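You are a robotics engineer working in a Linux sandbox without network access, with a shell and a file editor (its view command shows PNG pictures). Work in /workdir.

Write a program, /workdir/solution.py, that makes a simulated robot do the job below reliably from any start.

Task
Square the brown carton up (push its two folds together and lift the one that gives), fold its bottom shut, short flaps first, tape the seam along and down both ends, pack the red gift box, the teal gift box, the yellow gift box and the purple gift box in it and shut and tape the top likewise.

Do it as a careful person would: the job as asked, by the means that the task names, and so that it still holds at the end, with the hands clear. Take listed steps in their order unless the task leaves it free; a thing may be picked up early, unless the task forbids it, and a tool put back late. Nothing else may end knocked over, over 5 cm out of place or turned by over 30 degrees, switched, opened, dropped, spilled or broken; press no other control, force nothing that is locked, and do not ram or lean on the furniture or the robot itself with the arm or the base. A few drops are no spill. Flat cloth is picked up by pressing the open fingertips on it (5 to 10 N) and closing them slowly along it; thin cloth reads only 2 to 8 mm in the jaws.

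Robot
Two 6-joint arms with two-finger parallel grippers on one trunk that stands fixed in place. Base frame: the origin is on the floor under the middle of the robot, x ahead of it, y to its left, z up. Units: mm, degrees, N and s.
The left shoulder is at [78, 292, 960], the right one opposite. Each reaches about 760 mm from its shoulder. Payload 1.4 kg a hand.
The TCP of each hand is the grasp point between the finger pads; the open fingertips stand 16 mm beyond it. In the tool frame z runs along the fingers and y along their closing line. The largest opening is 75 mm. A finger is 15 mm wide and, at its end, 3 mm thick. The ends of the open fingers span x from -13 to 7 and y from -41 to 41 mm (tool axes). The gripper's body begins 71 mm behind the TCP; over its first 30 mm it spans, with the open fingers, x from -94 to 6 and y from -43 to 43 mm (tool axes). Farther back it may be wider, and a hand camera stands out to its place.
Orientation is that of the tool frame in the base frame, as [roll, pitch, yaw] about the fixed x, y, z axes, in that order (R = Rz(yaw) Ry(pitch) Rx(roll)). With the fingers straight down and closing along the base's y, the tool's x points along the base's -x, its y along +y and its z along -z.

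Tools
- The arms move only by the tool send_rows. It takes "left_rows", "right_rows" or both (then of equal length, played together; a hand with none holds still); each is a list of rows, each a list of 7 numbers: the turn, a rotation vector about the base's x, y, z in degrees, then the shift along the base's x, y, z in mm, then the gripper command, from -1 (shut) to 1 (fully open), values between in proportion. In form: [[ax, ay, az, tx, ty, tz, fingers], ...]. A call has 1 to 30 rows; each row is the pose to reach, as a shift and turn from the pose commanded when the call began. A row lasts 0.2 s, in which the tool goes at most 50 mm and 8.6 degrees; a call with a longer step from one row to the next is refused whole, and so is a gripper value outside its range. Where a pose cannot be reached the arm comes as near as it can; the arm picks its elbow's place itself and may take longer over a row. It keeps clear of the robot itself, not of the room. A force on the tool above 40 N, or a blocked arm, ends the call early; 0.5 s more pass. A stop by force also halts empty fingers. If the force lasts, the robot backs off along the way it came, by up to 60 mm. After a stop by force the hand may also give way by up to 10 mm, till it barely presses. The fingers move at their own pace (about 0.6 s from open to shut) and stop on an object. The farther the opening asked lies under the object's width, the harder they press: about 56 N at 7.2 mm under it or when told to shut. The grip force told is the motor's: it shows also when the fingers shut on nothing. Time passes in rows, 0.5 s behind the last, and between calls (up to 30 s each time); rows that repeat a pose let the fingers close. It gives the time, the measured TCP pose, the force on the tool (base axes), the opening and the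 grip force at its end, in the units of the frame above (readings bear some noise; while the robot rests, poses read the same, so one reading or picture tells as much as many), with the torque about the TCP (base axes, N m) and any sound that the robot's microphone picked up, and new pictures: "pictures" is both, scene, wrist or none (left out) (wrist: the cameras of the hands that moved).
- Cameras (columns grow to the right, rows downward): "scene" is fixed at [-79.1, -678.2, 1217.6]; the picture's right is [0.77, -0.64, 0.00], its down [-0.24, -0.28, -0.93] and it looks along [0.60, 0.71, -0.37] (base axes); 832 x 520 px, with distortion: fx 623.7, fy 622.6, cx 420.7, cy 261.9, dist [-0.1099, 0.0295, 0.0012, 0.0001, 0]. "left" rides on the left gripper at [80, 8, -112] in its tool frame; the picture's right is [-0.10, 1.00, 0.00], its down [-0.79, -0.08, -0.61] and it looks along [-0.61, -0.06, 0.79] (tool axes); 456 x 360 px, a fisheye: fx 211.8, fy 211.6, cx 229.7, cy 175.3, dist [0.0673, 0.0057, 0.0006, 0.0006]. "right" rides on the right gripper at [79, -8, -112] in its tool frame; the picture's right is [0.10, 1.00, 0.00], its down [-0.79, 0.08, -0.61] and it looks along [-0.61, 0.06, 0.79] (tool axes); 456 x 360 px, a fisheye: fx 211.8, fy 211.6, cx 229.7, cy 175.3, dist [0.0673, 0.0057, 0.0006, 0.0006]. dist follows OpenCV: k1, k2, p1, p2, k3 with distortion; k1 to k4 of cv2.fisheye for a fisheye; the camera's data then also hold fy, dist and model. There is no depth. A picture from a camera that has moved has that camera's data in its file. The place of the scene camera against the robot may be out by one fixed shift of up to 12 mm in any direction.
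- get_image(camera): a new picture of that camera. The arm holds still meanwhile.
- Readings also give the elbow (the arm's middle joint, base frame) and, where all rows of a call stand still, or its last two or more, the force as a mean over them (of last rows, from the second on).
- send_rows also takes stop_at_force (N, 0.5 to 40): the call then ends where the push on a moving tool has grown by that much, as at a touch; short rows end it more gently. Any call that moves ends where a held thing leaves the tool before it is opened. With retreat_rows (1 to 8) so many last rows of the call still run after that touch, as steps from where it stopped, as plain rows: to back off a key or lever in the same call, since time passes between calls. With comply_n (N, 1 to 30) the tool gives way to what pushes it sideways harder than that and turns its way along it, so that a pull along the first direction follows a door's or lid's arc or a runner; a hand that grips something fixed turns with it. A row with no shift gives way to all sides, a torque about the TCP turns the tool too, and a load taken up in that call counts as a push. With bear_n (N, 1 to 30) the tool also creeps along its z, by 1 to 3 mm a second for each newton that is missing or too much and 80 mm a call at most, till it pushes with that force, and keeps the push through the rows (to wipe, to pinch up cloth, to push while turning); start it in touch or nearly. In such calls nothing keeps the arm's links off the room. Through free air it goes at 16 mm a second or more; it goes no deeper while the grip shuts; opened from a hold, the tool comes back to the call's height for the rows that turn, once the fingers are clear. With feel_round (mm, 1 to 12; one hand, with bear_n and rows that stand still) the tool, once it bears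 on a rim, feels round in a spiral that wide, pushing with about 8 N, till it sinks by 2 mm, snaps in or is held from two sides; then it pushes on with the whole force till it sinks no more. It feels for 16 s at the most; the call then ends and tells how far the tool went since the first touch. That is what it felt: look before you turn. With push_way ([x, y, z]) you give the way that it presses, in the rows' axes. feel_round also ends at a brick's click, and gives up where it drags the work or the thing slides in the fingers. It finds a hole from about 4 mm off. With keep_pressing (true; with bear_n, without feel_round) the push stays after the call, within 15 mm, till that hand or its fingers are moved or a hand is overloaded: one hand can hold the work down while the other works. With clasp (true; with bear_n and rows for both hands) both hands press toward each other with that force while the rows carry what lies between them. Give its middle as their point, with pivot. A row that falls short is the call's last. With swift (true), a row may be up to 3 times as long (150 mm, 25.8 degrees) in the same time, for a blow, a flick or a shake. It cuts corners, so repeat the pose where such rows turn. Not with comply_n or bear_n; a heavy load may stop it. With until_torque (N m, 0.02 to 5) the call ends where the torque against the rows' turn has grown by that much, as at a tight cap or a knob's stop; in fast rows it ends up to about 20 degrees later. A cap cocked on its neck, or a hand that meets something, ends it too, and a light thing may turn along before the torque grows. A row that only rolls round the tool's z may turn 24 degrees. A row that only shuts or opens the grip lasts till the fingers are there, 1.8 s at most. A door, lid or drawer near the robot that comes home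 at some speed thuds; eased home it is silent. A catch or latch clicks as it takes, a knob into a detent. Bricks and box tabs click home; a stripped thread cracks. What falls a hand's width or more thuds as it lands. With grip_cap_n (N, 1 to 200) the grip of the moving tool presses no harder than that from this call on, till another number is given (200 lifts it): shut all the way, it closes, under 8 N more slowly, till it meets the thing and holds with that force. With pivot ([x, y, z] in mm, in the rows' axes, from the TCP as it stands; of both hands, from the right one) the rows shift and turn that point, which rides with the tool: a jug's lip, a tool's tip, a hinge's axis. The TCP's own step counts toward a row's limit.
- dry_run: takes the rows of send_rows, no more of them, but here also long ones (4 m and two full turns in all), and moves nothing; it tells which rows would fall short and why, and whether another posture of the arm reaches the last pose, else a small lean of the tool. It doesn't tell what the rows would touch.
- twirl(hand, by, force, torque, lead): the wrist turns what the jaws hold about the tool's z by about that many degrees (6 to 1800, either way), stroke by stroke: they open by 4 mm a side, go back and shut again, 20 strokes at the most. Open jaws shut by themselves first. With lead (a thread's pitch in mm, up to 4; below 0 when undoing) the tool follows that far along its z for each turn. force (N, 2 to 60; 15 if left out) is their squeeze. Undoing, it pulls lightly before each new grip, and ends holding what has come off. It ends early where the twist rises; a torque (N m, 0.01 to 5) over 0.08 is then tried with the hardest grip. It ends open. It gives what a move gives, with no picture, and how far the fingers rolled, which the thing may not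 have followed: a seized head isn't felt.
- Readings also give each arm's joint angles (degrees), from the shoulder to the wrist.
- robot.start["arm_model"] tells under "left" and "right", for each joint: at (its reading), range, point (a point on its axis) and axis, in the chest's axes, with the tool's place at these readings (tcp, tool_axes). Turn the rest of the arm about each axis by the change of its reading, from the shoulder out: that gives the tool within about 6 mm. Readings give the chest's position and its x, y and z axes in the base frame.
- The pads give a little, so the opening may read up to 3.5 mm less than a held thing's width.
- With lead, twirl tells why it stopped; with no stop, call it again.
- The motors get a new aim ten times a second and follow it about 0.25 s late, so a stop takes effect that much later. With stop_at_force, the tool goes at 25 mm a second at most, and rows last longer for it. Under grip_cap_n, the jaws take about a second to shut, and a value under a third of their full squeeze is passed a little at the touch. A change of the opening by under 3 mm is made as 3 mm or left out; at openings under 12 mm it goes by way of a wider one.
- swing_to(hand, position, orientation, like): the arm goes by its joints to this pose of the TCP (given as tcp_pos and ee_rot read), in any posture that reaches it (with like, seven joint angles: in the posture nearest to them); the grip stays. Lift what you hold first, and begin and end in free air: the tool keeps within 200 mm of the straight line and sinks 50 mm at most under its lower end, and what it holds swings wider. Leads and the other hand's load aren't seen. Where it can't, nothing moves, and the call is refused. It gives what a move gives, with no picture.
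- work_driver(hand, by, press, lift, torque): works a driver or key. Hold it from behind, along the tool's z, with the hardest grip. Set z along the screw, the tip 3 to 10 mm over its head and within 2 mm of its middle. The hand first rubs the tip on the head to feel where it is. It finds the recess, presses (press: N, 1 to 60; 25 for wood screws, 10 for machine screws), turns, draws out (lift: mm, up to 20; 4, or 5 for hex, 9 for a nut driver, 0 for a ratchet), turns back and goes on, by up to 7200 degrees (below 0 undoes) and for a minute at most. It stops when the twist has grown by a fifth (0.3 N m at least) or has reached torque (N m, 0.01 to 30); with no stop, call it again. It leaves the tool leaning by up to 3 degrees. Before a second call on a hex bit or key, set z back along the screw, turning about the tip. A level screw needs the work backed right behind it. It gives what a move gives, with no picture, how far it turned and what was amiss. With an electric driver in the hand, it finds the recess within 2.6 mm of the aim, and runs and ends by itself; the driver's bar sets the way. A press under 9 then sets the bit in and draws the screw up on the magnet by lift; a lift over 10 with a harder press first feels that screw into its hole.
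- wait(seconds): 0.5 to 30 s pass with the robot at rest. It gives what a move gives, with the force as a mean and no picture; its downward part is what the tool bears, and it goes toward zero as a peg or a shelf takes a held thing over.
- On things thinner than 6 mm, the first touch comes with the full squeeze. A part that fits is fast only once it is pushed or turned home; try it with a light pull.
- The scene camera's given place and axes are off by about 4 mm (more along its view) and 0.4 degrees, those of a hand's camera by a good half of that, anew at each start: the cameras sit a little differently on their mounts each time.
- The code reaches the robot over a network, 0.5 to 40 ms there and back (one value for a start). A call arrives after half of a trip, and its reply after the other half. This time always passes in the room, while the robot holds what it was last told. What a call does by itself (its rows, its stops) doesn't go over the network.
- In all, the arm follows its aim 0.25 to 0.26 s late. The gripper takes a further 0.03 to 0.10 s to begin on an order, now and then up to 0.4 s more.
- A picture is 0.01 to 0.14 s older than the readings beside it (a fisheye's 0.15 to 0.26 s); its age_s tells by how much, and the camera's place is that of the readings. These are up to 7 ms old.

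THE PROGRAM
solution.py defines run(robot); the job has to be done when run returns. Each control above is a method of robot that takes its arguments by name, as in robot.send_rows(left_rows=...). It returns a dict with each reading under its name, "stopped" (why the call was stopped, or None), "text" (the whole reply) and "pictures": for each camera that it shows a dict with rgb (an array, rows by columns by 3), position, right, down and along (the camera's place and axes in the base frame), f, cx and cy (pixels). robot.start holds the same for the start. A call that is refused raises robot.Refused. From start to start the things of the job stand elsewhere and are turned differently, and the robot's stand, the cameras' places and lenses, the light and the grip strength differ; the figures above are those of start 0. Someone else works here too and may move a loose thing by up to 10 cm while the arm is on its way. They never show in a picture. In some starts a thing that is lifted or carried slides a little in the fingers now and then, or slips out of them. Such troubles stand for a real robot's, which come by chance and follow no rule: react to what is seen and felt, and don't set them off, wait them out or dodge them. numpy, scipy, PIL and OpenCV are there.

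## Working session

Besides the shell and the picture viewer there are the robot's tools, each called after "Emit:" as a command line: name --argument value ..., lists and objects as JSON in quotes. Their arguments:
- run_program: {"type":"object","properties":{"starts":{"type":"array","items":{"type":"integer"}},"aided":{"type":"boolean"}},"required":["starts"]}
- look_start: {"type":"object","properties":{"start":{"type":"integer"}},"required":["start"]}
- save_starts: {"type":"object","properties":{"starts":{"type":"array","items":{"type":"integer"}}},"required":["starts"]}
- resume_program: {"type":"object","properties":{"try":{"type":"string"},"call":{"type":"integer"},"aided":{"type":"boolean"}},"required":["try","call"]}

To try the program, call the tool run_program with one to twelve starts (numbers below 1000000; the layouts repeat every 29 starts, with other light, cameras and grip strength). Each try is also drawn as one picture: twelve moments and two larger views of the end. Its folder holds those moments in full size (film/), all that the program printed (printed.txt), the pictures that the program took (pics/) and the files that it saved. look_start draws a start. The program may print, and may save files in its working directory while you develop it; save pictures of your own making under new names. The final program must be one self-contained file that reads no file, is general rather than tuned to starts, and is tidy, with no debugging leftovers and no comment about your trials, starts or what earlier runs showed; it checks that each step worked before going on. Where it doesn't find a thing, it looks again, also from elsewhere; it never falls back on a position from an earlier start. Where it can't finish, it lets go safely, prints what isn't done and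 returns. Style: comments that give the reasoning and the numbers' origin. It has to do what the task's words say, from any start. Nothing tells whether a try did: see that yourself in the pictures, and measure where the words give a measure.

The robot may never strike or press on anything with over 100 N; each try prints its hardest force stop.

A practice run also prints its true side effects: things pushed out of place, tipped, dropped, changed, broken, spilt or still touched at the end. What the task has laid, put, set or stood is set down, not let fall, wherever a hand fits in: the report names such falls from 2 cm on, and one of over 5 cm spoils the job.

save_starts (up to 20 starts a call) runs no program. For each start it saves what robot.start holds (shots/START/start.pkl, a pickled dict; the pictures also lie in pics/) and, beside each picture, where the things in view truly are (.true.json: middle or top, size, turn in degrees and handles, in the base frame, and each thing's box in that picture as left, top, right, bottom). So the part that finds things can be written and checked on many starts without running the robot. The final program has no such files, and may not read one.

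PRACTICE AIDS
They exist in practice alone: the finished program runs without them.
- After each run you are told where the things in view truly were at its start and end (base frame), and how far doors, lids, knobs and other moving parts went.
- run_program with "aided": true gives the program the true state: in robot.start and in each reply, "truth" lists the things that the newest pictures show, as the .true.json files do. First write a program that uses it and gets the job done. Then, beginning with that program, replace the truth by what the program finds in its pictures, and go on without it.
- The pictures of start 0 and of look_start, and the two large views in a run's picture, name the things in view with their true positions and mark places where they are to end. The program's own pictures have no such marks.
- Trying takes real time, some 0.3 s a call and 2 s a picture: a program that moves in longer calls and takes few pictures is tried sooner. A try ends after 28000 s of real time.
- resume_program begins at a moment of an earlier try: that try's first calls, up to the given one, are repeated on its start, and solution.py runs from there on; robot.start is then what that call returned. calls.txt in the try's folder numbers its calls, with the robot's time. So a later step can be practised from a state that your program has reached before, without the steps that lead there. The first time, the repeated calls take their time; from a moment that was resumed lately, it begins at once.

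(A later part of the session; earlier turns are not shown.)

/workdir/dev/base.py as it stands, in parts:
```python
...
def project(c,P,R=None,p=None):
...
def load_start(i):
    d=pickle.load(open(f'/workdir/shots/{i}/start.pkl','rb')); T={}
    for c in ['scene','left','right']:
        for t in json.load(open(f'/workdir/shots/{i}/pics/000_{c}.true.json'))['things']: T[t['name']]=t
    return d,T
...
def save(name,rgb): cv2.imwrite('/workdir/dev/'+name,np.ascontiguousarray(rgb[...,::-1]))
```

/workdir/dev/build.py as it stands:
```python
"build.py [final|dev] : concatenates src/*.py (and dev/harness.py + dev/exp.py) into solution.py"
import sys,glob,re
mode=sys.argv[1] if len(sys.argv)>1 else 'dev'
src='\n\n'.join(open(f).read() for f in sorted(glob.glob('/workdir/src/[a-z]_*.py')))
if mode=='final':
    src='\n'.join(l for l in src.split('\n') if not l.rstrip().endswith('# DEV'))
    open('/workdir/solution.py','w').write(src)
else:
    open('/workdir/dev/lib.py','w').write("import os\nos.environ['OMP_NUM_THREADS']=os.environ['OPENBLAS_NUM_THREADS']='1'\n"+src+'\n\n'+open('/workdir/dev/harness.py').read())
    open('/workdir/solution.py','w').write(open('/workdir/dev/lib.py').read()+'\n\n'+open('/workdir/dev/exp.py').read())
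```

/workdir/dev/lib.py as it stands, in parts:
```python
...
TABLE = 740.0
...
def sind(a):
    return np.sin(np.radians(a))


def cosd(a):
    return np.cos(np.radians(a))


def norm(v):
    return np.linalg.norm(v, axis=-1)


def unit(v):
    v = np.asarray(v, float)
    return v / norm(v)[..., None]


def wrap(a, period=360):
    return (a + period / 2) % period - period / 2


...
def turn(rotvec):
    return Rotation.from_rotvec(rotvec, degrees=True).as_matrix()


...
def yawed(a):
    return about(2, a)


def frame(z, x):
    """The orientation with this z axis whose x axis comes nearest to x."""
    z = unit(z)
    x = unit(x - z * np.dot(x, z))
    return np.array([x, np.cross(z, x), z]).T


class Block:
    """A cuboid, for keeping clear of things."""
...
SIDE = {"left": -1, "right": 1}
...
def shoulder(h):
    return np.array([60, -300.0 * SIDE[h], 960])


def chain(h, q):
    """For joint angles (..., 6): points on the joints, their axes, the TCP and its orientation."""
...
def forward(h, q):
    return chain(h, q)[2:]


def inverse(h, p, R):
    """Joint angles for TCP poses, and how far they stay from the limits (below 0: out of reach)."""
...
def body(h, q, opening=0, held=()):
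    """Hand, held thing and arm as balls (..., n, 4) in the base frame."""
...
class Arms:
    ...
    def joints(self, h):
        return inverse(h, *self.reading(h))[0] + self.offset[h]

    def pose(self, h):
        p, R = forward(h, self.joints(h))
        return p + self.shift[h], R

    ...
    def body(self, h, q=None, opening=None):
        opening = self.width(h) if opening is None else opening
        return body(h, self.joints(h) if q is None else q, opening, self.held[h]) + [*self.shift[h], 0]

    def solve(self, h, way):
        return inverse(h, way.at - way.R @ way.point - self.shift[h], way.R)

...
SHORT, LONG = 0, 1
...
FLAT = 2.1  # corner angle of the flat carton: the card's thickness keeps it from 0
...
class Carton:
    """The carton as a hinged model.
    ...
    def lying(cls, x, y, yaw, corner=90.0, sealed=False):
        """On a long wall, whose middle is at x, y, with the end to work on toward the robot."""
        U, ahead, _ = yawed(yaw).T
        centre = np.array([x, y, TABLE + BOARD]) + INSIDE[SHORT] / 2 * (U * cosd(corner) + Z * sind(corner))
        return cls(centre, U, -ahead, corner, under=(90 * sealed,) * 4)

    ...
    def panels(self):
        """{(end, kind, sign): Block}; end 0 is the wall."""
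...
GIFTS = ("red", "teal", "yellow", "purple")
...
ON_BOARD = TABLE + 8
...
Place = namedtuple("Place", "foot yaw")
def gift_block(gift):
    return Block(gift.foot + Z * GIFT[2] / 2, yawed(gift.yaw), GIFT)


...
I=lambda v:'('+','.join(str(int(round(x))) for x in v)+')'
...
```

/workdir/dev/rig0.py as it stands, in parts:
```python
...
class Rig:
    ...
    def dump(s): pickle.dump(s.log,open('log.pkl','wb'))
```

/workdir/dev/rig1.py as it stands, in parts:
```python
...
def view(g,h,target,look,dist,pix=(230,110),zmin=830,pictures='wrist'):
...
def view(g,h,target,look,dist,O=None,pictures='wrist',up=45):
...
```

```bash
cd /workdir/dev && cat > col.py <<'E'
from lib import *
import base,json
S={k:[] for k in 'carton board red teal yellow purple'.split()}; TB=[]
for i in range(29):
    d,T=base.load_start(i); c=d['pictures']['scene']; im=cv2.GaussianBlur(c['rgb'].astype(np.float32),(0,0),1.2)
    def col(P):
        uv=base.project(c,P).round().astype(int); ok=(uv>=0).all(1)&(uv<[832,520]).all(1); return im[uv[ok,1],uv[ok,0]]
    g=np.array([(x,y,740) for x in range(450,800,15) for y in range(-600,380,15)]); t=col(g); s=(t.max(1)-t.min(1))/t.mean(1); t=np.median(t[(s<.3)&(t.mean(1)>60)],0); TB.append(t)
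    def add(k,P):
        v=col(np.array(P)); 
        if len(v): v=np.median(v,0); w=v/t*t.mean()+8; S[k].append([np.log(w[0]/w[1]),np.log(w[2]/w[1]),v.mean()/t.mean()])
    add('carton',[x['centre'] for n,x in T.items() if 'carton' in n and 'centre' in x])
    b=T.get('gift board')
    if b: add('board',[np.array(b['centre'])+yawed(b['yaw'])@[u,v,4] for u in(-92,0,92) for v in(-92,0,92)])
    for k in GIFTS:
        if k+' gift box' in T: add(k,[np.array(T[k+' gift box']['centre'])+[u,v,38] for u in(-8,8) for v in(-8,8)])
np.set_printoptions(precision=2)
print(np.percentile(TB,[0,50,100],axis=0))
for k,v in S.items():
    v=np.array(v); print(k,len(v),'ang',np.percentile(np.degrees(np.arctan2(v[:,1],v[:,0])),[0,10,50,90,100]).round(),'mag',np.percentile(np.hypot(v[:,0],v[:,1]),[0,10,50,90,100]),'br',np.percentile(v[:,2],[0,10,50,90,100]))
ims=[cv2.resize(base.load_start(i)[0]['pictures']['scene']['rgb'],None,fx=.36,fy=.36,interpolation=cv2.INTER_AREA) for i in list(range(29))+[0]]
base.save('z.png',np.vstack([np.hstack(ims[k:k+6]) for k in range(0,30,6)]))
E
python3 col.py
```

```text
[[129.09 139.43 137.71]
 [158.7  161.64 155.9 ]
 [198.54 190.87 174.95]]
carton 29 ang [-58. -57. -56. -55. -54.] mag [0.39 0.4  0.42 0.44 0.45] br [0.87 0.89 0.93 0.95 0.96]
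board 27 ang [-121.  -96.  -63.  -42.   47.] mag [0.02 0.11 0.34 0.45 0.5 ] br [0.53 0.69 0.85 0.97 1.04]
red 29 ang [-180.  -17.  -12.  -10.   -8.] mag [0.08 0.44 1.4  1.5  1.52] br [0.42 0.54 0.64 0.9  1.18]
teal 29 ang [-180. -178.  179.  179.  180.] mag [0.05 0.15 1.11 1.31 1.39] br [0.36 0.56 0.71 1.03 1.19]
yellow 29 ang [-84. -83. -79. -53.  51.] mag [0.22 0.37 1.14 1.73 2.05] br [0.17 0.8  0.98 1.04 1.18]
purple 29 ang [-28.  39.  56.  58.  76.] mag [0.19 0.28 0.94 1.06 1.16] br [0.27 0.55 0.7  0.95 1.11]
```

View /workdir/dev/z.png

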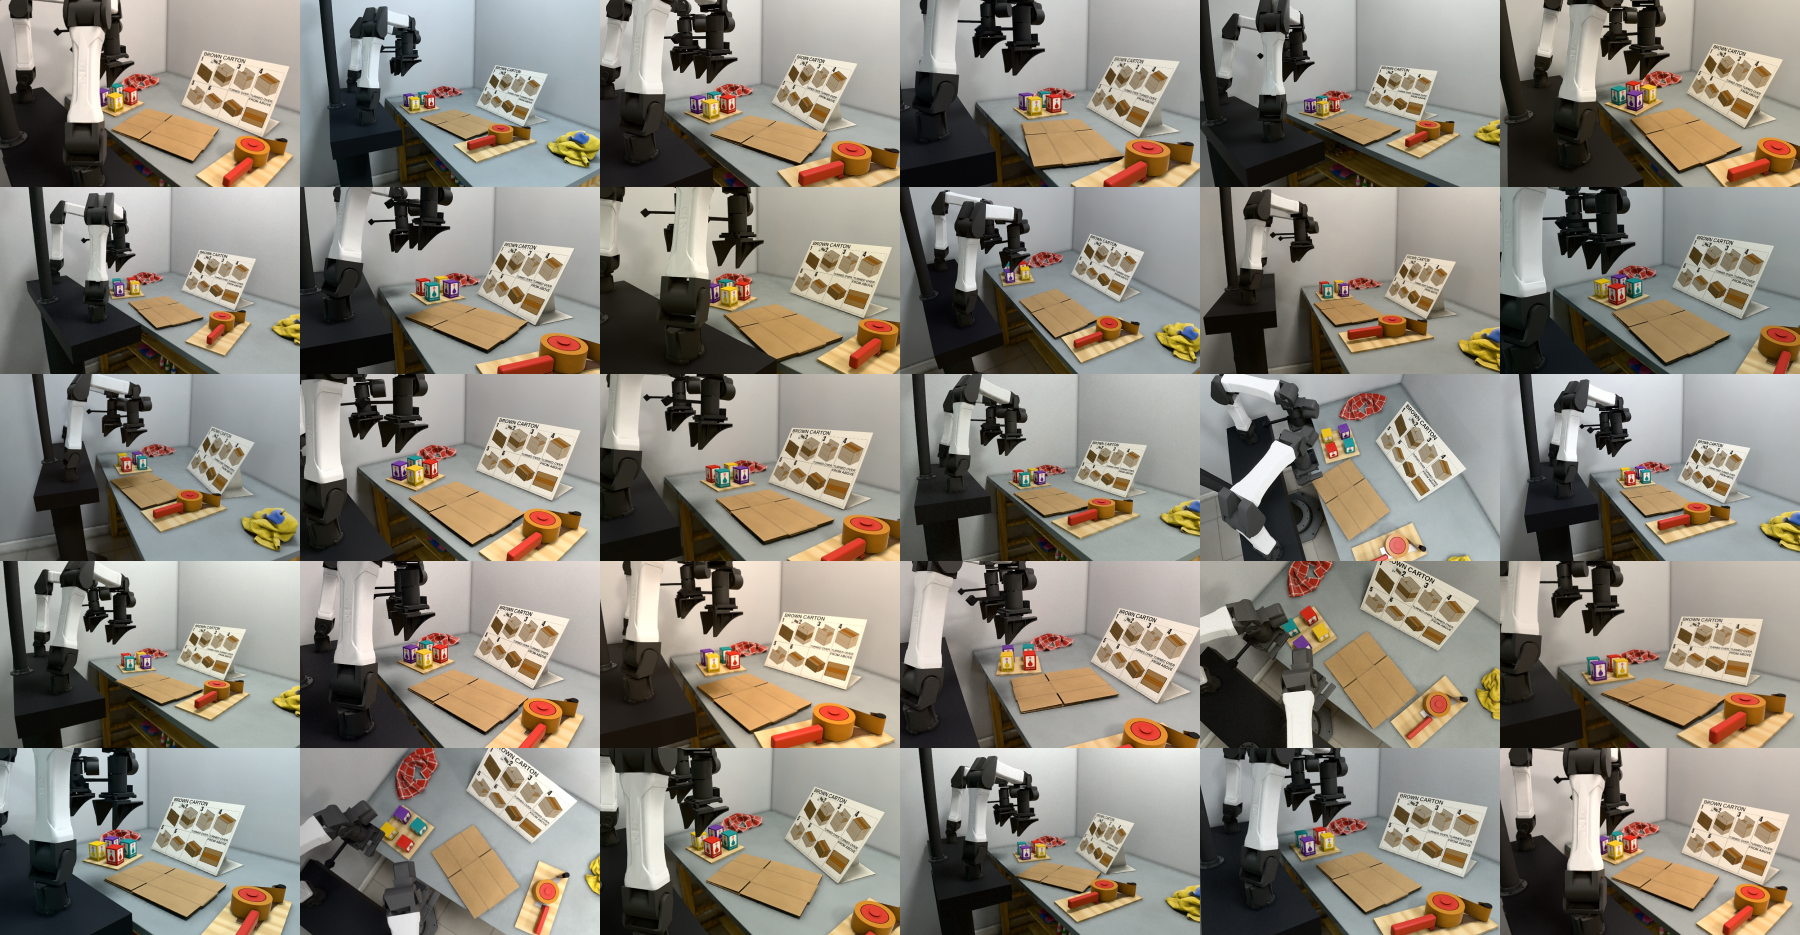

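```bash
cd /workdir && cat > src/d_vision.py <<'E'
# ---------------------------------------------------------------- pictures

# Colours, with the grey table as white: ranges of the hue (degrees in the plane of log R/G and
# log B/G), of the distance from grey in that plane, and of the brightness over the table's.
COLOURS = {"brown": ((-72, -42), (0.26, 1.5), (0.1, 3)), "flat": ((-62, -46), (0.3, 0.8), (0.4, 1.08)),
           "wood": ((-80, -58), (0.2, 0.7), (0.6, 3)), "tape": ((-70, -52), (0.85, 2), (0.2, 3)),
           "red": ((-30, 6), (0.7, 9), (0.1, 3)), "teal": ((155, 205), (0.5, 9), (0.1, 3)),
           "yellow": ((-92, -72), (0.95, 9), (0.2, 3)), "purple": ((32, 80), (0.5, 9), (0.1, 3)),
           "white": ((-200, 300), (-1, 0.14), (1.13, 3)), "grey": ((-200, 300), (-1, 0.11), (0.55, 1.2))}


def within(value, low, high, soft):
    return np.clip(np.minimum(value - low, high - value) / soft + 0.5, 0, 1)


def sample(image, uv):
    """The image at pixel places (..., 2); 0 outside it."""
    values = cv2.remap(image, uv.reshape(len(uv), -1, 2).astype(np.float32), None, cv2.INTER_LINEAR)
    return values.reshape(uv.shape[:-1] + image.shape[2:])


def to_pixels(lens, P):
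    """Pixel places of points in the camera's frame."""
    k, r = lens["dist"], np.hypot(P[..., 0], P[..., 1]) + 1e-9
    if lens["model"] == "fisheye":
        t = np.minimum(np.arctan2(r, P[..., 2]), 1.7)
        t2 = t * t
        xy = P[..., :2] * (t * (1 + t2 * (k[0] + t2 * (k[1] + t2 * (k[2] + t2 * k[3])))) / r)[..., None]
    else:
        depth = np.maximum(P[..., 2], r / 1.5)  # the polynomial holds only inside the picture
        x, y, r2 = P[..., 0] / depth, P[..., 1] / depth, (r / depth) ** 2
        grow = 1 + r2 * (k[0] + r2 * (k[1] + r2 * k[4])) + 2 * (k[2] * y + k[3] * x)
        xy = np.stack([x * grow + k[3] * r2, y * grow + k[2] * r2], -1)
    return xy * [lens["f"], lens["fy"]] + [lens["cx"], lens["cy"]]


def coarse_rays(lens):
    """The ray of every fourth pixel."""
    rows, columns = lens["rgb"].shape[:2]
    uv = np.stack(np.meshgrid(np.arange(1.5, columns, 4), np.arange(1.5, rows, 4)), -1)
    w = np.zeros_like(uv)
    for _ in range(12):  # w: the ray's direction round the axis, times its angle from it
        t = norm(w)[..., None]
        rays = np.concatenate([w * np.sinc(t / np.pi), np.cos(t)], -1)
        w += 0.7 * (uv - to_pixels(lens, rays)) / lens["f"]
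    return rays


def told_pose(picture):
    axes = np.array([picture["right"], picture["down"], picture["along"]]).T
    return np.array(picture["position"], float), Rotation.from_matrix(axes).as_matrix()


class View:
    """A picture. `joints` are the readings of both arms; Eyes.aim sets the camera's true pose."""

    def __init__(self, name, picture, joints):
        self.name, self.lens, self.joints = name, picture, joints
        self.position, self.axes = told_pose(picture)
        self.colours = {}

    def project(self, P):
        return to_pixels(self.lens, (P - self.position) @ self.axes)

    def mask(self, rays, balls):
        """Marks as usable what the robot's balls don't hide."""
        offsets = (balls[:, :3] - self.position) @ self.axes
        apart = norm(offsets) > balls[:, 3] + 12  # all but the camera's own
        offsets, radii = offsets[apart], balls[apart, 3]
        hidden = (rays @ unit(offsets).T > np.sqrt(1 - (radii / norm(offsets)) ** 2)).any(-1) | (rays[..., 2] < cosd(60))
        free = cv2.erode((~hidden).astype(np.float32), np.ones((3, 3)))
        self.usable = cv2.resize(free, self.lens["rgb"].shape[1::-1])

    def balance(self, table):
        """Takes out the colour cast; `table` is the table's colour for this camera."""
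        self.image = cv2.GaussianBlur(self.lens["rgb"].astype(np.float32), (0, 0), 0.7) / np.float32(table)
        red, green, blue = np.log(np.moveaxis(self.image, -1, 0) + 0.05)
        self.hue = wrap(np.degrees(np.arctan2(blue - green, red - green)) - 60) + 60
        self.chroma, self.brightness = np.hypot(red - green, blue - green), self.image.mean(-1)

    def colour(self, name):
        """How well each pixel has this colour, from 0 to 1."""
        if name not in self.colours:
            hue, chroma, brightness = COLOURS[name]
            self.colours[name] = within(self.hue, *hue, 6) * within(self.chroma, *chroma, 0.08) * within(self.brightness, *brightness, 0.08)
        return self.colours[name]


def hits(origin, rays, blocks):
    """How far each ray goes until it meets one of the blocks."""
    nearest = np.full(len(rays), np.inf)
    for block in blocks:
        start, step = (origin - block.centre) @ block.axes, 1 / (rays @ block.axes + 1e-12)
        middle, half = -start * step, block.half * np.abs(step)
        enter, leave = (middle - half).max(1), (middle + half).min(1)
        nearest = np.minimum(nearest, np.where((enter < leave) & (leave > 0), enter, np.inf))
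    return nearest


def outline(view, blocks, others):
    """Points on the blocks' silhouette that the others leave in view: their block, place in it, and outward normal."""
    index, local, direction = [], [], []
    for k, block in enumerate(blocks):
        eye = (view.position - block.centre) @ block.axes
        for i, j, m in ((0, 1, 2), (1, 2, 0), (2, 0, 1)):
            count = int(min(block.half[i] / 4, 12 + block.half[i] / 20))
            for a, b in ((1, 1), (1, -1), (-1, 1), (-1, -1)):
                if count and (a * eye[j] > block.half[j]) != (b * eye[m] > block.half[m]):  # one face shows, the other doesn't
                    points = np.empty((count, 3))
                    points[:, i], points[:, j], points[:, m] = (2 * np.arange(count) + 1) / count - 1, a, b
                    index += [k] * count
                    local.append(points * block.half)
                    direction += [block.axes[:, i]] * count
    index, local = np.array(index), np.vstack(local)
    centres, axes = np.array([b.centre for b in blocks]), np.array([b.axes for b in blocks])
    rays = centres[index] + np.einsum("nij,nj->ni", axes[index], local) - view.position
    normals = unit(np.cross(rays, direction))
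    normals *= np.sign((normals * (rays + view.position - centres[index])).sum(1))[:, None]
    pixel = normals / view.lens["f"]
    keep = np.ones(len(index), bool)
    for out in (0.3, 3):
        keep &= np.isinf(hits(view.position, unit(rays) + out * pixel, blocks))
    keep &= np.isfinite(hits(view.position, unit(rays) - 3 * pixel, blocks))
    for out in (-3, 3):
        keep &= hits(view.position, unit(rays) + out * pixel, others) > norm(rays) - 12
    return index[keep], local[keep], np.array(direction)[keep], normals[keep]


def placed(blocks, index, local):
    centres, axes = np.array([b.centre for b in blocks]), np.array([b.axes for b in blocks])
    return centres[index] + np.einsum("nij,nj->ni", axes[index], local)


Edges = namedtuple("Edges", "view thing index local found normal sought")


def find_edges(view, thing, others, reach):
    """Seeks the thing's outline within `reach` pixels of where its model puts it."""
    blocks = thing.blocks()
    index, local, direction, outward = outline(view, blocks, others)
    if not len(index):
        return None
    points = placed(blocks, index, local)
    uv = view.project(points)
    normal = unit(view.project(points + direction) - uv)[:, ::-1] * [1, -1]
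    normal *= np.sign((normal * (view.project(points + outward) - uv)).sum(1))[:, None]
    steps = np.arange(-reach - 3, reach + 3.1, 0.5)
    line = uv[:, None] + normal[:, None] * steps[:, None]
    rgb, colour, usable = (sample(image, line) for image in (view.image, view.colour(thing.colour), view.usable))
    contrast = norm(rgb[:, 8:-4] - rgb[:, 4:-8]) / (0.4 + rgb[:, 6:-6].mean(-1))
    strength = contrast * np.maximum(colour[:, :-12], colour[:, 2:-10]) * (1 - 0.6 * colour[:, 12:]) * usable[:, :-12] * usable[:, 12:]
    rows, k = np.arange(len(uv)), (strength * np.exp(-0.5 * (steps[6:-6] / reach) ** 2))[:, 1:-1].argmax(1) + 1
    for _ in range(2):  # up to the contrast's own peak
        k = np.clip(k + np.argmax([contrast[rows, k + d] for d in (-1, 0, 1)], 0) - 1, 1, contrast.shape[1] - 2)
    before, peak, after = (contrast[rows, k + d] for d in (-1, 0, 1))
    offset = steps[k + 6] + 0.25 * (after - before) / np.maximum(2 * peak - before - after, 1e-6)
    sought = usable[:, len(steps) // 2 - 5:len(steps) // 2 + 6].min(1) > 0.5
    good = sought & (strength[rows, k] > 0.04) & (peak >= np.maximum(before, after))
    return Edges(view, thing, index[good], local[good], (uv + normal * offset[:, None])[good], normal[good], sought.sum())


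class Thing:
    """Something to be fitted to pictures: shape(*pose) gives its blocks, and the pose, which starts
    with x, y and yaw, is believed to be right within `spread`."""

    def __init__(self, shape, colour, pose, spread=(30, 30, 20)):
        self.shape, self.colour, self.spread = shape, colour, spread
        self.pose = np.array(pose, float)
        self.fit = self.seen = 0  # the share of the outline that was found, and its number of points

    def blocks(self):
        return self.shape(*self.pose)


def refine(views, things, others=(), reaches=(10, 6, 3, 3), also=(), aim=None):
    """Fits the things' outlines to the pictures, by robust Gauss-Newton steps.

    `also` lists more (vector, spread) pairs to fit; aim(views) then moves the cameras by them."""
    unknown = [(t.pose, t.spread) for t in things] + list(also)
    slots = [(k, i) for k, (vector, spread) in enumerate(unknown) for i in range(len(vector)) if spread[i]]
    spread = np.array([unknown[k][1][i] for k, i in slots])
    prior = np.array([unknown[k][0][i] * (k < len(things)) for k, i in slots])

    def misses(blocks, edges):
        return [((e.view.project(placed(blocks[e.thing], e.index, e.local)) - e.found) * e.normal).sum(1) for e in edges]

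    for reach in reaches:
        blocks = {t: t.blocks() for t in things}
        edges = [find_edges(v, t, [*others, *(b for u in things if u is not t for b in blocks[u])], reach) for v in views for t in things]
        edges = [e for e in edges if e]
        miss = np.concatenate([[], *misses(blocks, edges)])
        slopes = np.zeros((len(miss), len(slots)))
        for column, (k, i) in enumerate(slots):
            unknown[k][0][i] += 0.1
            if k >= len(things):
                aim(views)
            moved = {things[k]: things[k].blocks()} if k < len(things) else {}
            slopes[:, column] = (np.concatenate([[], *misses({**blocks, **moved}, edges)]) - miss) / 0.1
            unknown[k][0][i] -= 0.1
        drift = np.array([unknown[k][0][i] for k, i in slots]) - prior
        step = np.zeros(len(slots))
        for scale in np.geomspace(reach / 2, max(reach / 8, 0.6), 8):
            # Neighbouring points err together, so each counts as if it were a pixel and a half off.
            weighted = slopes.T / (1 + ((miss + slopes @ step) / scale) ** 2) / 1.5 ** 2
            step = -np.linalg.solve(weighted @ slopes + np.diag(spread ** -2.0), weighted @ miss + drift / spread ** 2)
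        for (k, i), change in zip(slots, step):
            unknown[k][0][i] += change
        if also:
            aim(views)
    close = [(np.abs(m) < 1.5).sum() for m in misses({t: t.blocks() for t in things}, edges)]
    for t in things:
        t.seen = sum(n for n, e in zip(close, edges) if e.thing is t)
        t.fit = t.seen / max(sum(e.sought for e in edges if e.thing is t), 1)
    return edges, misses({t: t.blocks() for t in things}, edges)  # DEV
E
cat > dev/vw.py <<'E'
"experiment: error model from wide surveys, with true object poses"
from lib import *
import lib,glob
lib._out=sys.stdout
def truth_of(L):
    T={}
    for r in L:
        for t in r.get('truth') or []: T[t['name']]=t
    return T
def flat_truth(T):
    C={n[13:]:np.array(t['centre'],float) for n,t in T.items() if n.startswith('brown carton ') and 'centre' in t}
    f=Carton.lying(0,0,0,FLAT).panels(); key={'left':(SHORT,-1),'right':(SHORT,1),'back':(LONG,1),'front':(LONG,-1)}
    A=[];B=[]
    for n,c in C.items():
        w=n.split(); A.append(f[(0 if w[1]=='wall' else 1 if w[1]=='bottom' else -1,*key[w[0]])].centre); B.append(c)
    A,B=np.array(A),np.array(B); r=least_squares(lambda p:((A@yawed(p[2]).T+[p[0],p[1],0])-B)[:,:2].ravel(),[450,-100,-80])
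    return r.x,np.abs(r.fun).max(),(A-B)[:,2]
def shapes():
    return dict(flat=lambda x,y,a:Carton.lying(x,y,a,FLAT).blocks(),gift=lambda x,y,a:[gift_block(Place(np.array([x,y,ON_BOARD]),a))],
      gb=lambda x,y,a:[Block((x,y,TABLE+4),yawed(a),(200,200,8))],tb=lambda x,y,a:[Block((x,y,TABLE+4),yawed(a),(160,330,8))])
def things_of(T):
    S=shapes(); P=lambda n:(*T[n]['centre'][:2],T[n]['yaw'])
    return [Thing(S['flat'],'brown',flat_truth(T)[0],(.3,.3,.1)),Thing(S['gb'],'brown',P('gift board'),(.3,.3,.3)),Thing(S['tb'],'brown',P('tape board'),(.3,.3,.3))]+[Thing(S['gift'],g,P(g+' gift box'),(.3,.3,.3)) for g in GIFTS]
def tool(r,h): return np.array(r[h+'_tcp_pos']),Rotation.from_euler('xyz',r[h+'_ee_rot'],degrees=True).as_matrix()
def load(run):
    L=pickle.load(open(glob.glob(f'/workdir/runs/{run}/log.pkl')[0],'rb')); V=[]; rays={c:coarse_rays(p) for c,p in L[0]['pictures'].items()}
    mount={}
    for h in SIDE: p,R=tool(L[0],h); c,A=told_pose(L[0]['pictures'][h]); mount[h]=((c-p)@R,R.T@A)
    G=np.array([(x,y,TABLE) for x in range(450,800,12) for y in range(-600,380,12)])
    for r in L:
        for c,p in r['pictures'].items():
            q={h:inverse(h,*tool(r,h))[0] for h in SIDE}; v=View(c,p,q)
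            if c in SIDE: R=v.axes@mount[c][1].T; q[c]=inverse(c,v.position-R@mount[c][0],R)[0]
            v.mask(rays[c],np.vstack([body(h,q[h],75)+[0,0,0,3] for h in SIDE])); uv=v.project(G); t=sample(p['rgb'],uv[None])[0].astype(float); ok=(sample(v.usable,uv[None])[0]>.5)&(np.ptp(t,axis=1)<.3*t.mean(1))&(t.mean(1)>60)
            v.tab=np.median(t[ok],0) if ok.sum()>30 else None; v.sent=r.get('sent'); V.append(v)
    for v in V:
        m=np.median([u.tab for u in V if u.name==v.name and u.tab is not None],0); v.balance(m)
    return L,V,mount
def draw(V,edges,things,name='z.png',cols=4,k=1):
    ims=[]
    for v in V:
        im=cv2.resize(np.clip(v.image*165*(.6+.4*v.usable[...,None]),0,255).astype(np.uint8),None,fx=k,fy=k,interpolation=cv2.INTER_CUBIC)
        for t in things:
            b=t.blocks(); i,l,_,_=outline(v,b,[x for u in things if u is not t for x in u.blocks()])
            if len(i):
                for u in v.project(placed(b,i,l)): cv2.circle(im,tuple(((u+.5)*k-.5).round().astype(int)),1,(255,0,255),-1)
        for e in edges:
            if e.view is v:
                for u in e.found: cv2.circle(im,tuple(((u+.5)*k-.5).round().astype(int)),1,(0,255,0),-1)
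        ims.append(cv2.resize(im,(int(456*k),int(360*k))))
    while len(ims)%cols: ims.append(ims[0]*0)
    cv2.imwrite('/workdir/dev/'+name,np.vstack([np.hstack(ims[j:j+cols]) for j in range(0,len(ims),cols)])[...,::-1])
if __name__=='__main__':
  import time
  for run in sys.argv[1:]:
    L,V,mount=load(run); T=truth_of(L); print(run,flat_truth(T)[:2]); things=things_of(T); W=[v for v in V if v.name in SIDE]; rows=[]; E=[]
    for t in things: t.spread=(0,0,0)
    for v in W:
        p0,A0=v.position.copy(),v.axes.copy(); x=np.zeros(6); tcp,R=forward(v.name,v.joints[v.name])
        def aim(_): D=turn(x[:3]); v.position=tcp+D@(p0-tcp)+x[3:]; v.axes=D@A0
        O=[(t,*outline(v,t.blocks(),[])) for t in things]; Pi=[];Po=[];Cc=[]
        best=(-1e9,)
        for a in np.arange(-7.5,7.6,1.5):
          for b in np.arange(-7.5,7.6,1.5):
            for c in np.arange(-7.5,7.6,1.5):
              x[:3]=a,b,c; aim(0); sc=0
              for t,i,l,_,n in O[:1]+O[3:]:
                if len(i):
                  if not hasattr(t,'P') or t.Pv is not v: t.P=placed(t.blocks(),i,l); t.Pv=v
                  uv=v.project(np.stack([t.P-7*n,t.P+7*n])); s=sample(v.colour(t.colour),uv); sc+=((s[0]-s[1])*sample(v.usable,uv).min(0)).sum()
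              if sc>best[0]: best=(sc,a,b,c)
        x[:3]=best[1:]; aim(0); e,m=refine([v],things,also=[(x,(10,10,10,20,20,20))],aim=aim); m=np.concatenate(m); E+=e
        print(v.name[0],I(v.joints[v.name]),x.round(1),'tool',(x[:3]@R).round(1),len(m),np.median(abs(m)).round(2))
        rows.append((v.name,v.joints[v.name],v.sent,x.copy(),[(placed(k.thing.blocks(),k.index,k.local),k.found,k.normal) for k in e],{k:u for k,u in v.lens.items() if k!='rgb'}))
    pickle.dump((rows,mount),open(f'/workdir/dev/obs_{run}.pkl','wb')); draw(W[2::3],E,things)
E
python3 dev/build.py; cd dev; time python3 vw.py 065_start20
```

```text
065_start20 (array([ 402.5, -151.6,  -83.7]), np.float64(0.4687552669735737))
r (27,9,95,76,90,27) [-2.8  0.4  5.1 -3.2 -5.4  0.2] tool [ 2.7  0.5 -5.1] 250 0.41
l (41,12,83,85,90,41) [ -1.7  -3.1  -0.7 -13.3  -8.9  -0.1] tool [ 1.7 -3.1  0.7] 249 0.45
l (30,17,83,55,72,103) [-1.6 -1.  -1.2 -0.9  0.4 11.8] tool [1.  1.6 1.2] 172 0.22
l (43,-15,128,26,72,101) [-1.4 -2.8 -1.6 -9.8  1.7  4.3] tool [2.1 0.8 2.6] 189 0.38
l (63,28,107,-8,109,108) [-0.5 -0.7 -1.3 -9.7 -0.5  4. ] tool [0.8 1.1 0.9] 154 0.46
l (8,25,124,-25,33,104) [  0.   -2.7  -0.9 -10.5   3.6   8.3] tool [0.6 0.7 2.7] 206 0.35
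l (-2,38,91,25,17,99) [-0.5 -3.4 -0.7 -9.4  5.2  6.2] tool [0.5 1.  3.3] 230 0.31
l (-8,-5,128,34,25,81) [  0.2  -5.1  -0.7 -16.4   4.6   9. ] tool [1.8 0.5 4.8] 223 0.37
l (63,42,66,78,102,16) [-2.5 -0.9 -0.5 -9.6 -8.9 -1.3] tool [ 1.1 -2.5  0. ] 155 0.49
l (15,-13,104,77,91,-38) [ -1.2  -2.8  -0.5 -10.   -5.7  12.5] tool [-1.4 -2.7  0.4] 183 0.33
l (59,-18,124,50,118,-30) [ -1.6  -1.1  -1.  -17.   -8.8   7. ] tool [-0.8 -2.  -0. ] 271 0.36
l (12,-14,127,21,89,-105) [-1.  -2.2 -1.7 -8.5 -0.8 13.2] tool [-2.7 -0.9  0.8] 144 0.34
l (23,26,88,28,85,-105) [-1.3 -2.5 -1.3 -8.8 -0.1 11. ] tool [-2.9 -0.2  1.1] 158 0.44
l (21,37,56,79,84,-107) [-2.1 -1.9 -1.  -3.8 -4.3  7.9] tool [-2.7 -0.6  1.1] 227 0.38
l (59,22,97,50,147,-105) [-1.3  0.7 -0.3 -8.1 -6.1  1.2] tool [-0.8 -1.1 -0.6] 152 0.18
l (62,69,33,69,160,-99) [-1.   0.8 -0.1 -6.7 -3.1 -5.6] tool [-0.3 -1.1 -0.5] 161 0.31
l (62,20,129,-25,151,-102) [ -0.8  -0.9  -1.6 -11.3  -3.5   3.4] tool [-1.8 -0.7 -0.4] 152 0.29
l (-9,24,124,77,19,-15) [ 0.  -5.7  0.5 -6.4  2.9 -5.2] tool [ 0.5 -1.8  5.4] 158 0.33
l (-6,62,51,77,15,69) [-0.6 -3.8 -0.1 -6.8  6.7  3.5] tool [1.  0.7 3.6] 232 0.24
l (45,71,19,62,73,87) [-1.5 -1.  -1.1 -3.9 -0.8  1.8] tool [1.5 0.7 1.3] 162 0.24
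r (14,25,102,41,52,97) [-2.7 -0.9  3.7 -1.8 -2.1 -5.8] tool [ 2.1 -2.3 -3.5] 234 0.32
r (-20,20,129,5,15,97) [-2.7 -0.   1.3  6.9  4.3 -7.1] tool [ 1.7 -2.  -1.5] 256 0.31
r (-32,44,94,25,10,102) [-2.7 -0.5  0.9  8.4  8.7 -6.2] tool [ 0.7 -1.9 -2.1] 239 0.27
r (-35,42,73,67,23,108) [-2.  -0.3  3.   6.7  8.6 -9.4] tool [ 1.6 -2.2 -2.4] 226 0.2
r (14,52,50,78,70,102) [-2.8  0.9  5.  -2.1  1.1 -3.6] tool [ 2.5 -3.  -4.2] 171 0.18
r (61,29,66,78,110,107) [-5.  -1.4  4.8 -5.2 -7.9 -8.3] tool [ 0.8 -3.4 -6.2] 268 0.52
r (51,-14,128,44,115,105) [-6.  -0.2  3.8 -2.  -5.8 -7.8] tool [ 1.4 -2.8 -6.4] 197 0.27
r (23,-7,97,79,74,28) [-2.9 -1.   4.9 -6.8 -8.3 -5. ] tool [ 2.6  0.5 -5.2] 256 0.47
r (-20,31,119,80,16,0) [-1.6 -2.1  3.3  1.2  2.1  4.4] tool [ 3.   0.8 -2.8] 187 0.41
r (-23,39,64,75,72,-80) [-0.8  1.9  4.8  0.9  4.3  1. ] tool [-2.6  1.9 -4.2] 139 0.15
r (-34,-11,114,65,69,-109) [-1.3  2.1  4.8 -1.2  6.3 -1.8] tool [-3.   0.2 -4.4] 235 0.29
r (17,-2,115,39,128,-99) [-4.4  5.1  3.4  4.5  5.1  1.1] tool [-2.3  0.5 -7.1] 148 0.21
r (45,41,85,36,159,-99) [-6.4  3.8  1.8  2.8  5.8  1.4] tool [-0.7  1.1 -7.5] 170 0.2
r (65,35,73,78,135,-95) [-6.   1.4  3.8  3.9  2.   3.5] tool [-1.8  1.5 -6.8] 263 0.31
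r (41,69,37,76,156,-90) [-5.8  4.5  2.6  2.1  9.6  2.6] tool [-0.5  1.5 -7.6] 137 0.19
r (62,-2,127,79,155,-61) [-5.7  2.   2.8  4.9  1.6  5.6] tool [ 0.5  2.  -6.3] 190 0.36
r (29,12,128,-7,124,-110) [-5.9  2.9  2.7  0.4  4.5 -3.8] tool [-2.  -0.1 -6.8] 148 0.17
r (-25,-17,128,62,36,98) [-2.4 -0.1  3.2  1.9  0.5 -6. ] tool [ 1.9 -2.  -2.9] 248 0.27
real	0m15.039s
user	0m14.503s
sys	0m0.436s
```

View /workdir/dev/z.png

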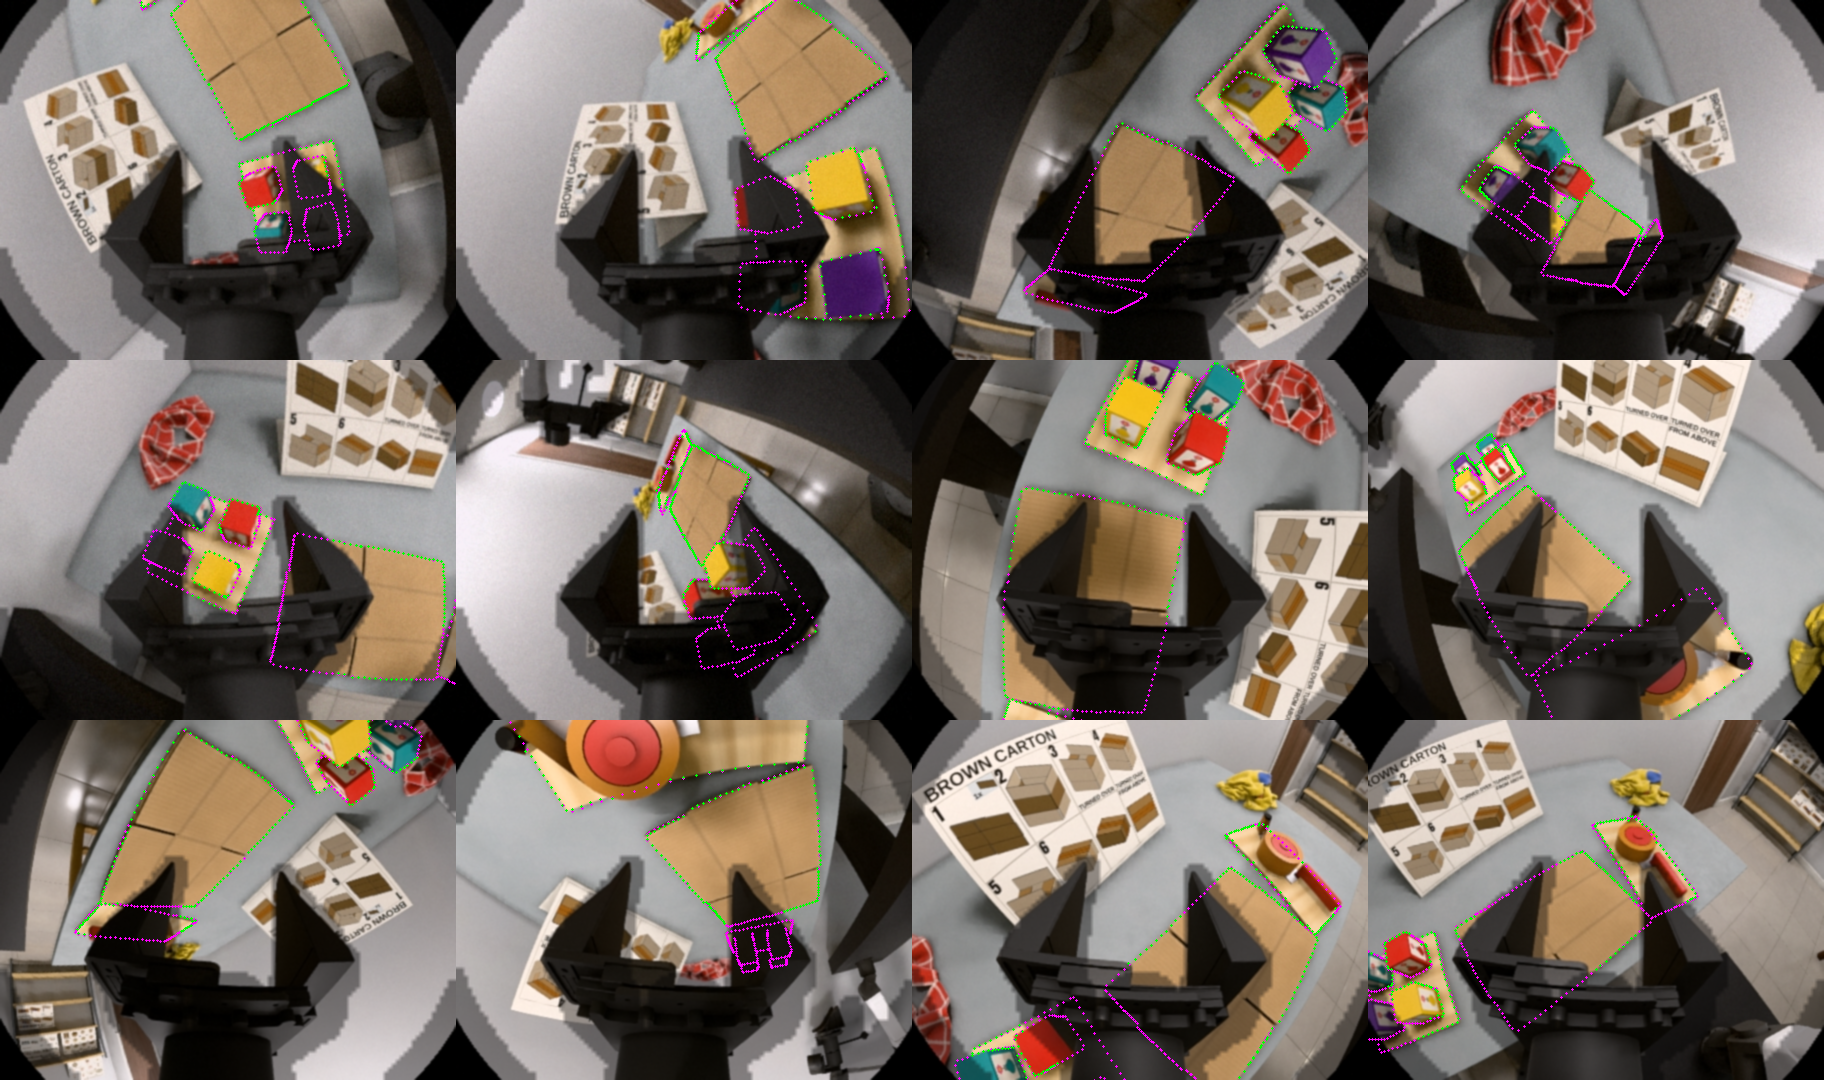

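```bash
cd /workdir/dev; python3 vw.py 066_start4 065_start18 > /tmp/vw.txt; cat > em.py <<'E'
from lib import *
import itertools
def gravity(h,q):
    pts,ax,p,R=chain(h,q); m=[(3,(pts[1]+pts[2])/2,1.2),(3,pts[2],.0),(4,(pts[2]+pts[3])/2,1.),(5,pts[4],.5),(6,p+R@[-35,0,-110],.8)]
    m[0]=(2,*m[0][1:]); m[2]=(3,*m[2][1:]); tau=np.zeros(6)
    for j in range(6):
        for k,c,w in m:
            if k>j: tau[j]+=ax[j]@np.cross(c-pts[j],-Z*w*9.81)/1000
    return tau
PARTS={'off':(6,4.),'shift':(3,10.),'mount':(3,2.),'mrot':(3,.4),'sag':(6,1.),'sign':(6,.5),'gain':(6,1.),'base':(3,1.),'lag':(6,1.),'tool':(3,5.),'cyc':(12,1.),'dir':(6,.5)}
def pose(h,row,P,mount):
    q=row[1]; g=row[-1]; dq=P['off']+P['sag']*g/[1,5,3,.7,.5,.2]+P['sign']*np.tanh(g/.05)+P['gain']*(q-[20,20,90,40,90,0])/60+P['cyc'][:6]*sind(q)+P['cyc'][6:]*cosd(q)
    if row[2] is not None: dq=dq+P['lag']*(row[2]-q)+P['dir']*row[-2]
    p,R=forward(h,q+dq); B=turn(P['base']); p=shoulder(h)+B@(p-shoulder(h))+P['shift']; R=B@R; p=p+R@P['tool']
    return p,R,p+R@(mount[h][0]+P['mount']),R@mount[h][1]@turn(P['mrot'])
def fit(h,rows,mount,use):
    def un(x):
        P={k:np.zeros(n) for k,(n,s) in PARTS.items()}; i=0
        for k in use: n,s=PARTS[k]; P[k]=x[i:i+n]*s; i+=n
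        return P
    def res(x,rows=rows):
        P=un(x); out=[]
        for r in rows:
            _,_,c,A=pose(h,r,P,mount); W,f,n=r[4]; out.append(((to_pixels(r[5],(W-c)@A)-f)*n).sum(1))
        return np.concatenate(out)
    x=np.zeros(sum(PARTS[k][0] for k in use))
    for sc in (30,5,1.5,.7,.7):
        r0=res(x); J=np.array([(res(x+.01*e)-r0)/.01 for e in np.eye(len(x))]).T; s=np.zeros(len(x))
        for _ in range(6): w=J.T/(1+((r0+J@s)/sc)**2)/4; s=-np.linalg.solve(w@J+np.eye(len(x)),w@r0+x)
        x=x+s
    return un(x),res(x)
if __name__=='__main__':
  for run in ('065_start20','066_start4','065_start18'):
    rows,mount=pickle.load(open(f'obs_{run}.pkl','rb'))
    for h in SIDE:
        R=[r for r in rows if r[0]==h]; D=[np.zeros(6)]+[np.sign(b[1]-a[1]) for a,b in zip(R,R[1:])]
        R=[(*r[:4],tuple(np.vstack([e[k] for e in r[4]]) for k in range(3)),r[5],d,gravity(h,r[1])) for r,d in zip(R,D)]
        b=['off','shift','mount','mrot']; print(run,h)
        for use in (['off','mount','mrot'],b,*[b+[k] for k in ('sag','sign','gain','base','lag','cyc','dir')],list(PARTS)):
            P,r=fit(h,R,mount,use); e=np.array([pose(h,w,P,mount)[0]-forward(h,w[1])[0]-w[3][3:] for w in R])
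            print(f'  {use[-1]:6s} {np.median(abs(r)):.3f} tcp',np.median(norm(e-np.median(e,0))).round(1),*([(k,P[k].round(2).tolist()) for k in use] if use==b else [P[use[-1]].round(2).tolist()]))
E
python3 em.py
```

```text
065_start20 left
  mrot   0.953 tcp 6.5 [-0.8, -0.06, 0.02]
  mrot   0.681 tcp 4.8 ('off', [-0.48, 1.24, -0.3, -2.48, -1.44, -1.12]) ('shift', [-10.54, 1.16, 8.0]) ('mount', [0.76, -0.59, -0.92]) ('mrot', [-0.52, 0.15, 0.2])
  sag    0.588 tcp 3.9 [0.0, 0.42, -0.17, 0.4, 0.39, 0.23]
  sign   0.675 tcp 4.9 [0.0, 0.02, -0.0, 0.13, 0.12, 0.34]
  gain   0.579 tcp 4.0 [-0.11, 0.6, 0.17, -0.46, -0.12, -0.15]
  base   0.641 tcp 4.5 [0.26, -1.27, 0.02]
  lag    0.621 tcp 5.4 [-0.43, -0.11, -0.05, -0.07, 0.25, -0.32]
  cyc    0.520 tcp 4.0 [-0.51, 0.18, 0.67, -0.53, -0.33, -0.25, -0.78, -1.31, -0.16, 0.14, 0.02, -0.02]
  dir    0.593 tcp 4.6 [-0.08, 0.08, -0.1, -0.15, -0.02, -0.04]
  dir    0.420 tcp 2.4 [-0.05, -0.12, -0.17, -0.02, -0.09, 0.01]
065_start20 right
  mrot   1.116 tcp 4.4 [-0.22, 0.07, -0.17]
  mrot   0.660 tcp 4.5 ('off', [0.87, 0.0, 0.32, 2.49, 1.6, -4.39]) ('shift', [11.99, 0.22, -3.22]) ('mount', [2.33, 0.57, -4.16]) ('mrot', [-0.43, 0.22, 0.04])
  sag    0.584 tcp 4.6 [0.0, 0.22, -0.36, 0.55, 0.74, 0.1]
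  sign   0.598 tcp 4.2 [0.0, -0.0, 0.0, 0.11, 0.26, -0.09]
  gain   0.604 tcp 4.1 [-0.04, -0.33, -0.36, -0.66, -0.44, 0.0]
  base   0.611 tcp 4.1 [-0.29, -0.38, 0.07]
  lag    0.593 tcp 4.1 [-0.22, -0.21, -0.32, -0.26, -0.21, -0.13]
  cyc    0.559 tcp 4.3 [-0.15, 0.19, -0.81, -0.12, 0.02, -0.06, -0.46, 0.75, 0.31, 0.72, 0.52, 0.08]
  dir    0.604 tcp 4.2 [-0.02, -0.05, -0.04, -0.15, -0.13, 0.03]
  dir    0.377 tcp 3.5 [-0.05, 0.01, -0.08, -0.1, 0.04, -0.02]
066_start4 left
  mrot   0.916 tcp 5.1 [-0.41, -0.09, -0.25]
  mrot   0.788 tcp 6.3 ('off', [-0.62, 1.1, 0.31, -1.52, -0.45, 0.27]) ('shift', [-4.59, -0.89, 10.29]) ('mount', [0.5, 1.27, -0.85]) ('mrot', [-0.39, 0.04, -0.1])
  sag    0.681 tcp 5.3 [0.0, 0.48, 0.34, 0.31, 0.09, -0.55]
  sign   0.739 tcp 5.9 [0.0, 0.02, 0.01, 0.26, 0.27, 0.12]
  gain   0.737 tcp 5.4 [-0.12, 0.15, -0.27, -0.48, 0.19, -0.09]
  base   0.651 tcp 4.4 [0.44, -1.86, 0.01]
  lag    0.771 tcp 5.3 [-0.32, 0.21, 0.11, -0.04, 0.19, 0.06]
  cyc    0.680 tcp 6.1 [-0.65, 0.32, 0.02, 0.18, -0.34, -0.19, -1.06, -0.22, 0.17, 0.77, -0.38, -0.04]
  dir    0.658 tcp 5.4 [-0.11, -0.08, -0.28, -0.23, -0.1, 0.0]
  dir    0.398 tcp 3.1 [-0.01, -0.11, -0.13, -0.13, 0.0, -0.11]
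066_start4 right
  mrot   0.943 tcp 5.3 [-0.24, 0.45, 0.17]
  mrot   0.716 tcp 5.0 ('off', [0.14, 0.13, 0.26, -3.41, -0.74, -4.5]) ('shift', [-10.1, -2.19, 2.51]) ('mount', [-0.36, 1.19, -1.01]) ('mrot', [0.04, 0.31, 0.05])
  sag    0.700 tcp 4.7 [0.0, 0.3, 0.02, 0.27, 0.41, 1.43]
  sign   0.661 tcp 5.1 [0.0, -0.0, 0.0, 0.16, 0.18, 0.58]
  gain   0.664 tcp 4.7 [0.07, -0.12, -0.38, -0.37, -0.18, -0.11]
  base   0.647 tcp 4.4 [-0.19, -0.88, 0.01]
  lag    0.683 tcp 4.5 [-0.57, -0.02, -0.16, -0.05, -0.25, -0.32]
  cyc    0.641 tcp 4.9 [-0.04, 0.39, -0.09, 0.42, -0.18, -0.31, -0.79, 0.21, 0.29, 0.95, 0.26, 0.17]
  dir    0.682 tcp 4.9 [-0.08, 0.02, -0.1, -0.14, -0.09, -0.06]
  dir    0.425 tcp 3.4 [-0.0, -0.07, -0.09, -0.06, 0.05, -0.23]
065_start18 left
  mrot   1.582 tcp 7.2 [-0.67, -0.72, -0.69]
  mrot   0.801 tcp 4.7 ('off', [-0.93, 1.22, -0.29, -5.8, -1.26, -1.44]) ('shift', [-25.7, -1.55, 9.79]) ('mount', [-0.58, -0.54, -0.82]) ('mrot', [-0.25, -0.15, -0.04])
  sag    0.781 tcp 4.2 [0.0, 0.26, 0.65, -0.11, 0.12, -0.02]
  sign   0.753 tcp 4.6 [0.0, 0.02, -0.0, 0.15, 0.33, 0.41]
  gain   0.800 tcp 4.2 [-0.21, 0.38, 0.15, -0.3, -0.35, -0.06]
  base   0.684 tcp 3.5 [0.81, -0.87, 0.05]
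  lag    0.705 tcp 4.3 [0.06, 0.53, 0.18, -0.09, -0.24, -0.39]
  cyc    0.663 tcp 4.2 [-0.86, 0.01, 0.2, -0.17, -0.49, -0.15, -1.09, -1.31, 0.06, 0.47, 0.28, -0.07]
  dir    0.726 tcp 4.1 [-0.12, 0.02, -0.09, -0.07, -0.1, -0.16]
  dir    0.491 tcp 4.5 [-0.1, -0.04, -0.03, 0.06, -0.13, 0.06]
065_start18 right
  mrot   1.084 tcp 4.7 [0.33, -0.11, -0.13]
  mrot   0.801 tcp 4.1 ('off', [0.08, 0.93, 0.08, 1.46, 0.25, 4.09]) ('shift', [10.88, -2.23, 6.67]) ('mount', [-2.59, 0.04, 0.11]) ('mrot', [0.05, 0.16, 0.19])
  sag    0.793 tcp 4.1 [0.0, 0.24, 0.19, 0.5, 0.28, 0.58]
  sign   0.802 tcp 4.3 [0.0, 0.01, 0.0, 0.14, 0.14, 0.01]
  gain   0.773 tcp 4.1 [0.09, 0.1, -0.16, -0.29, 0.31, -0.1]
  base   0.636 tcp 4.7 [0.16, -1.75, 0.0]
  lag    0.748 tcp 4.4 [-0.51, 0.25, 0.09, 0.04, 0.01, -0.21]
  cyc    0.753 tcp 4.1 [0.06, 0.29, 0.04, -0.73, 0.12, -0.3, -0.68, -0.24, 0.14, -0.1, 0.05, 0.27]
  dir    0.776 tcp 4.4 [0.01, 0.14, 0.12, 0.03, 0.04, 0.02]
  dir    0.431 tcp 4.2 [-0.0, 0.07, 0.14, 0.03, 0.15, -0.12]
```

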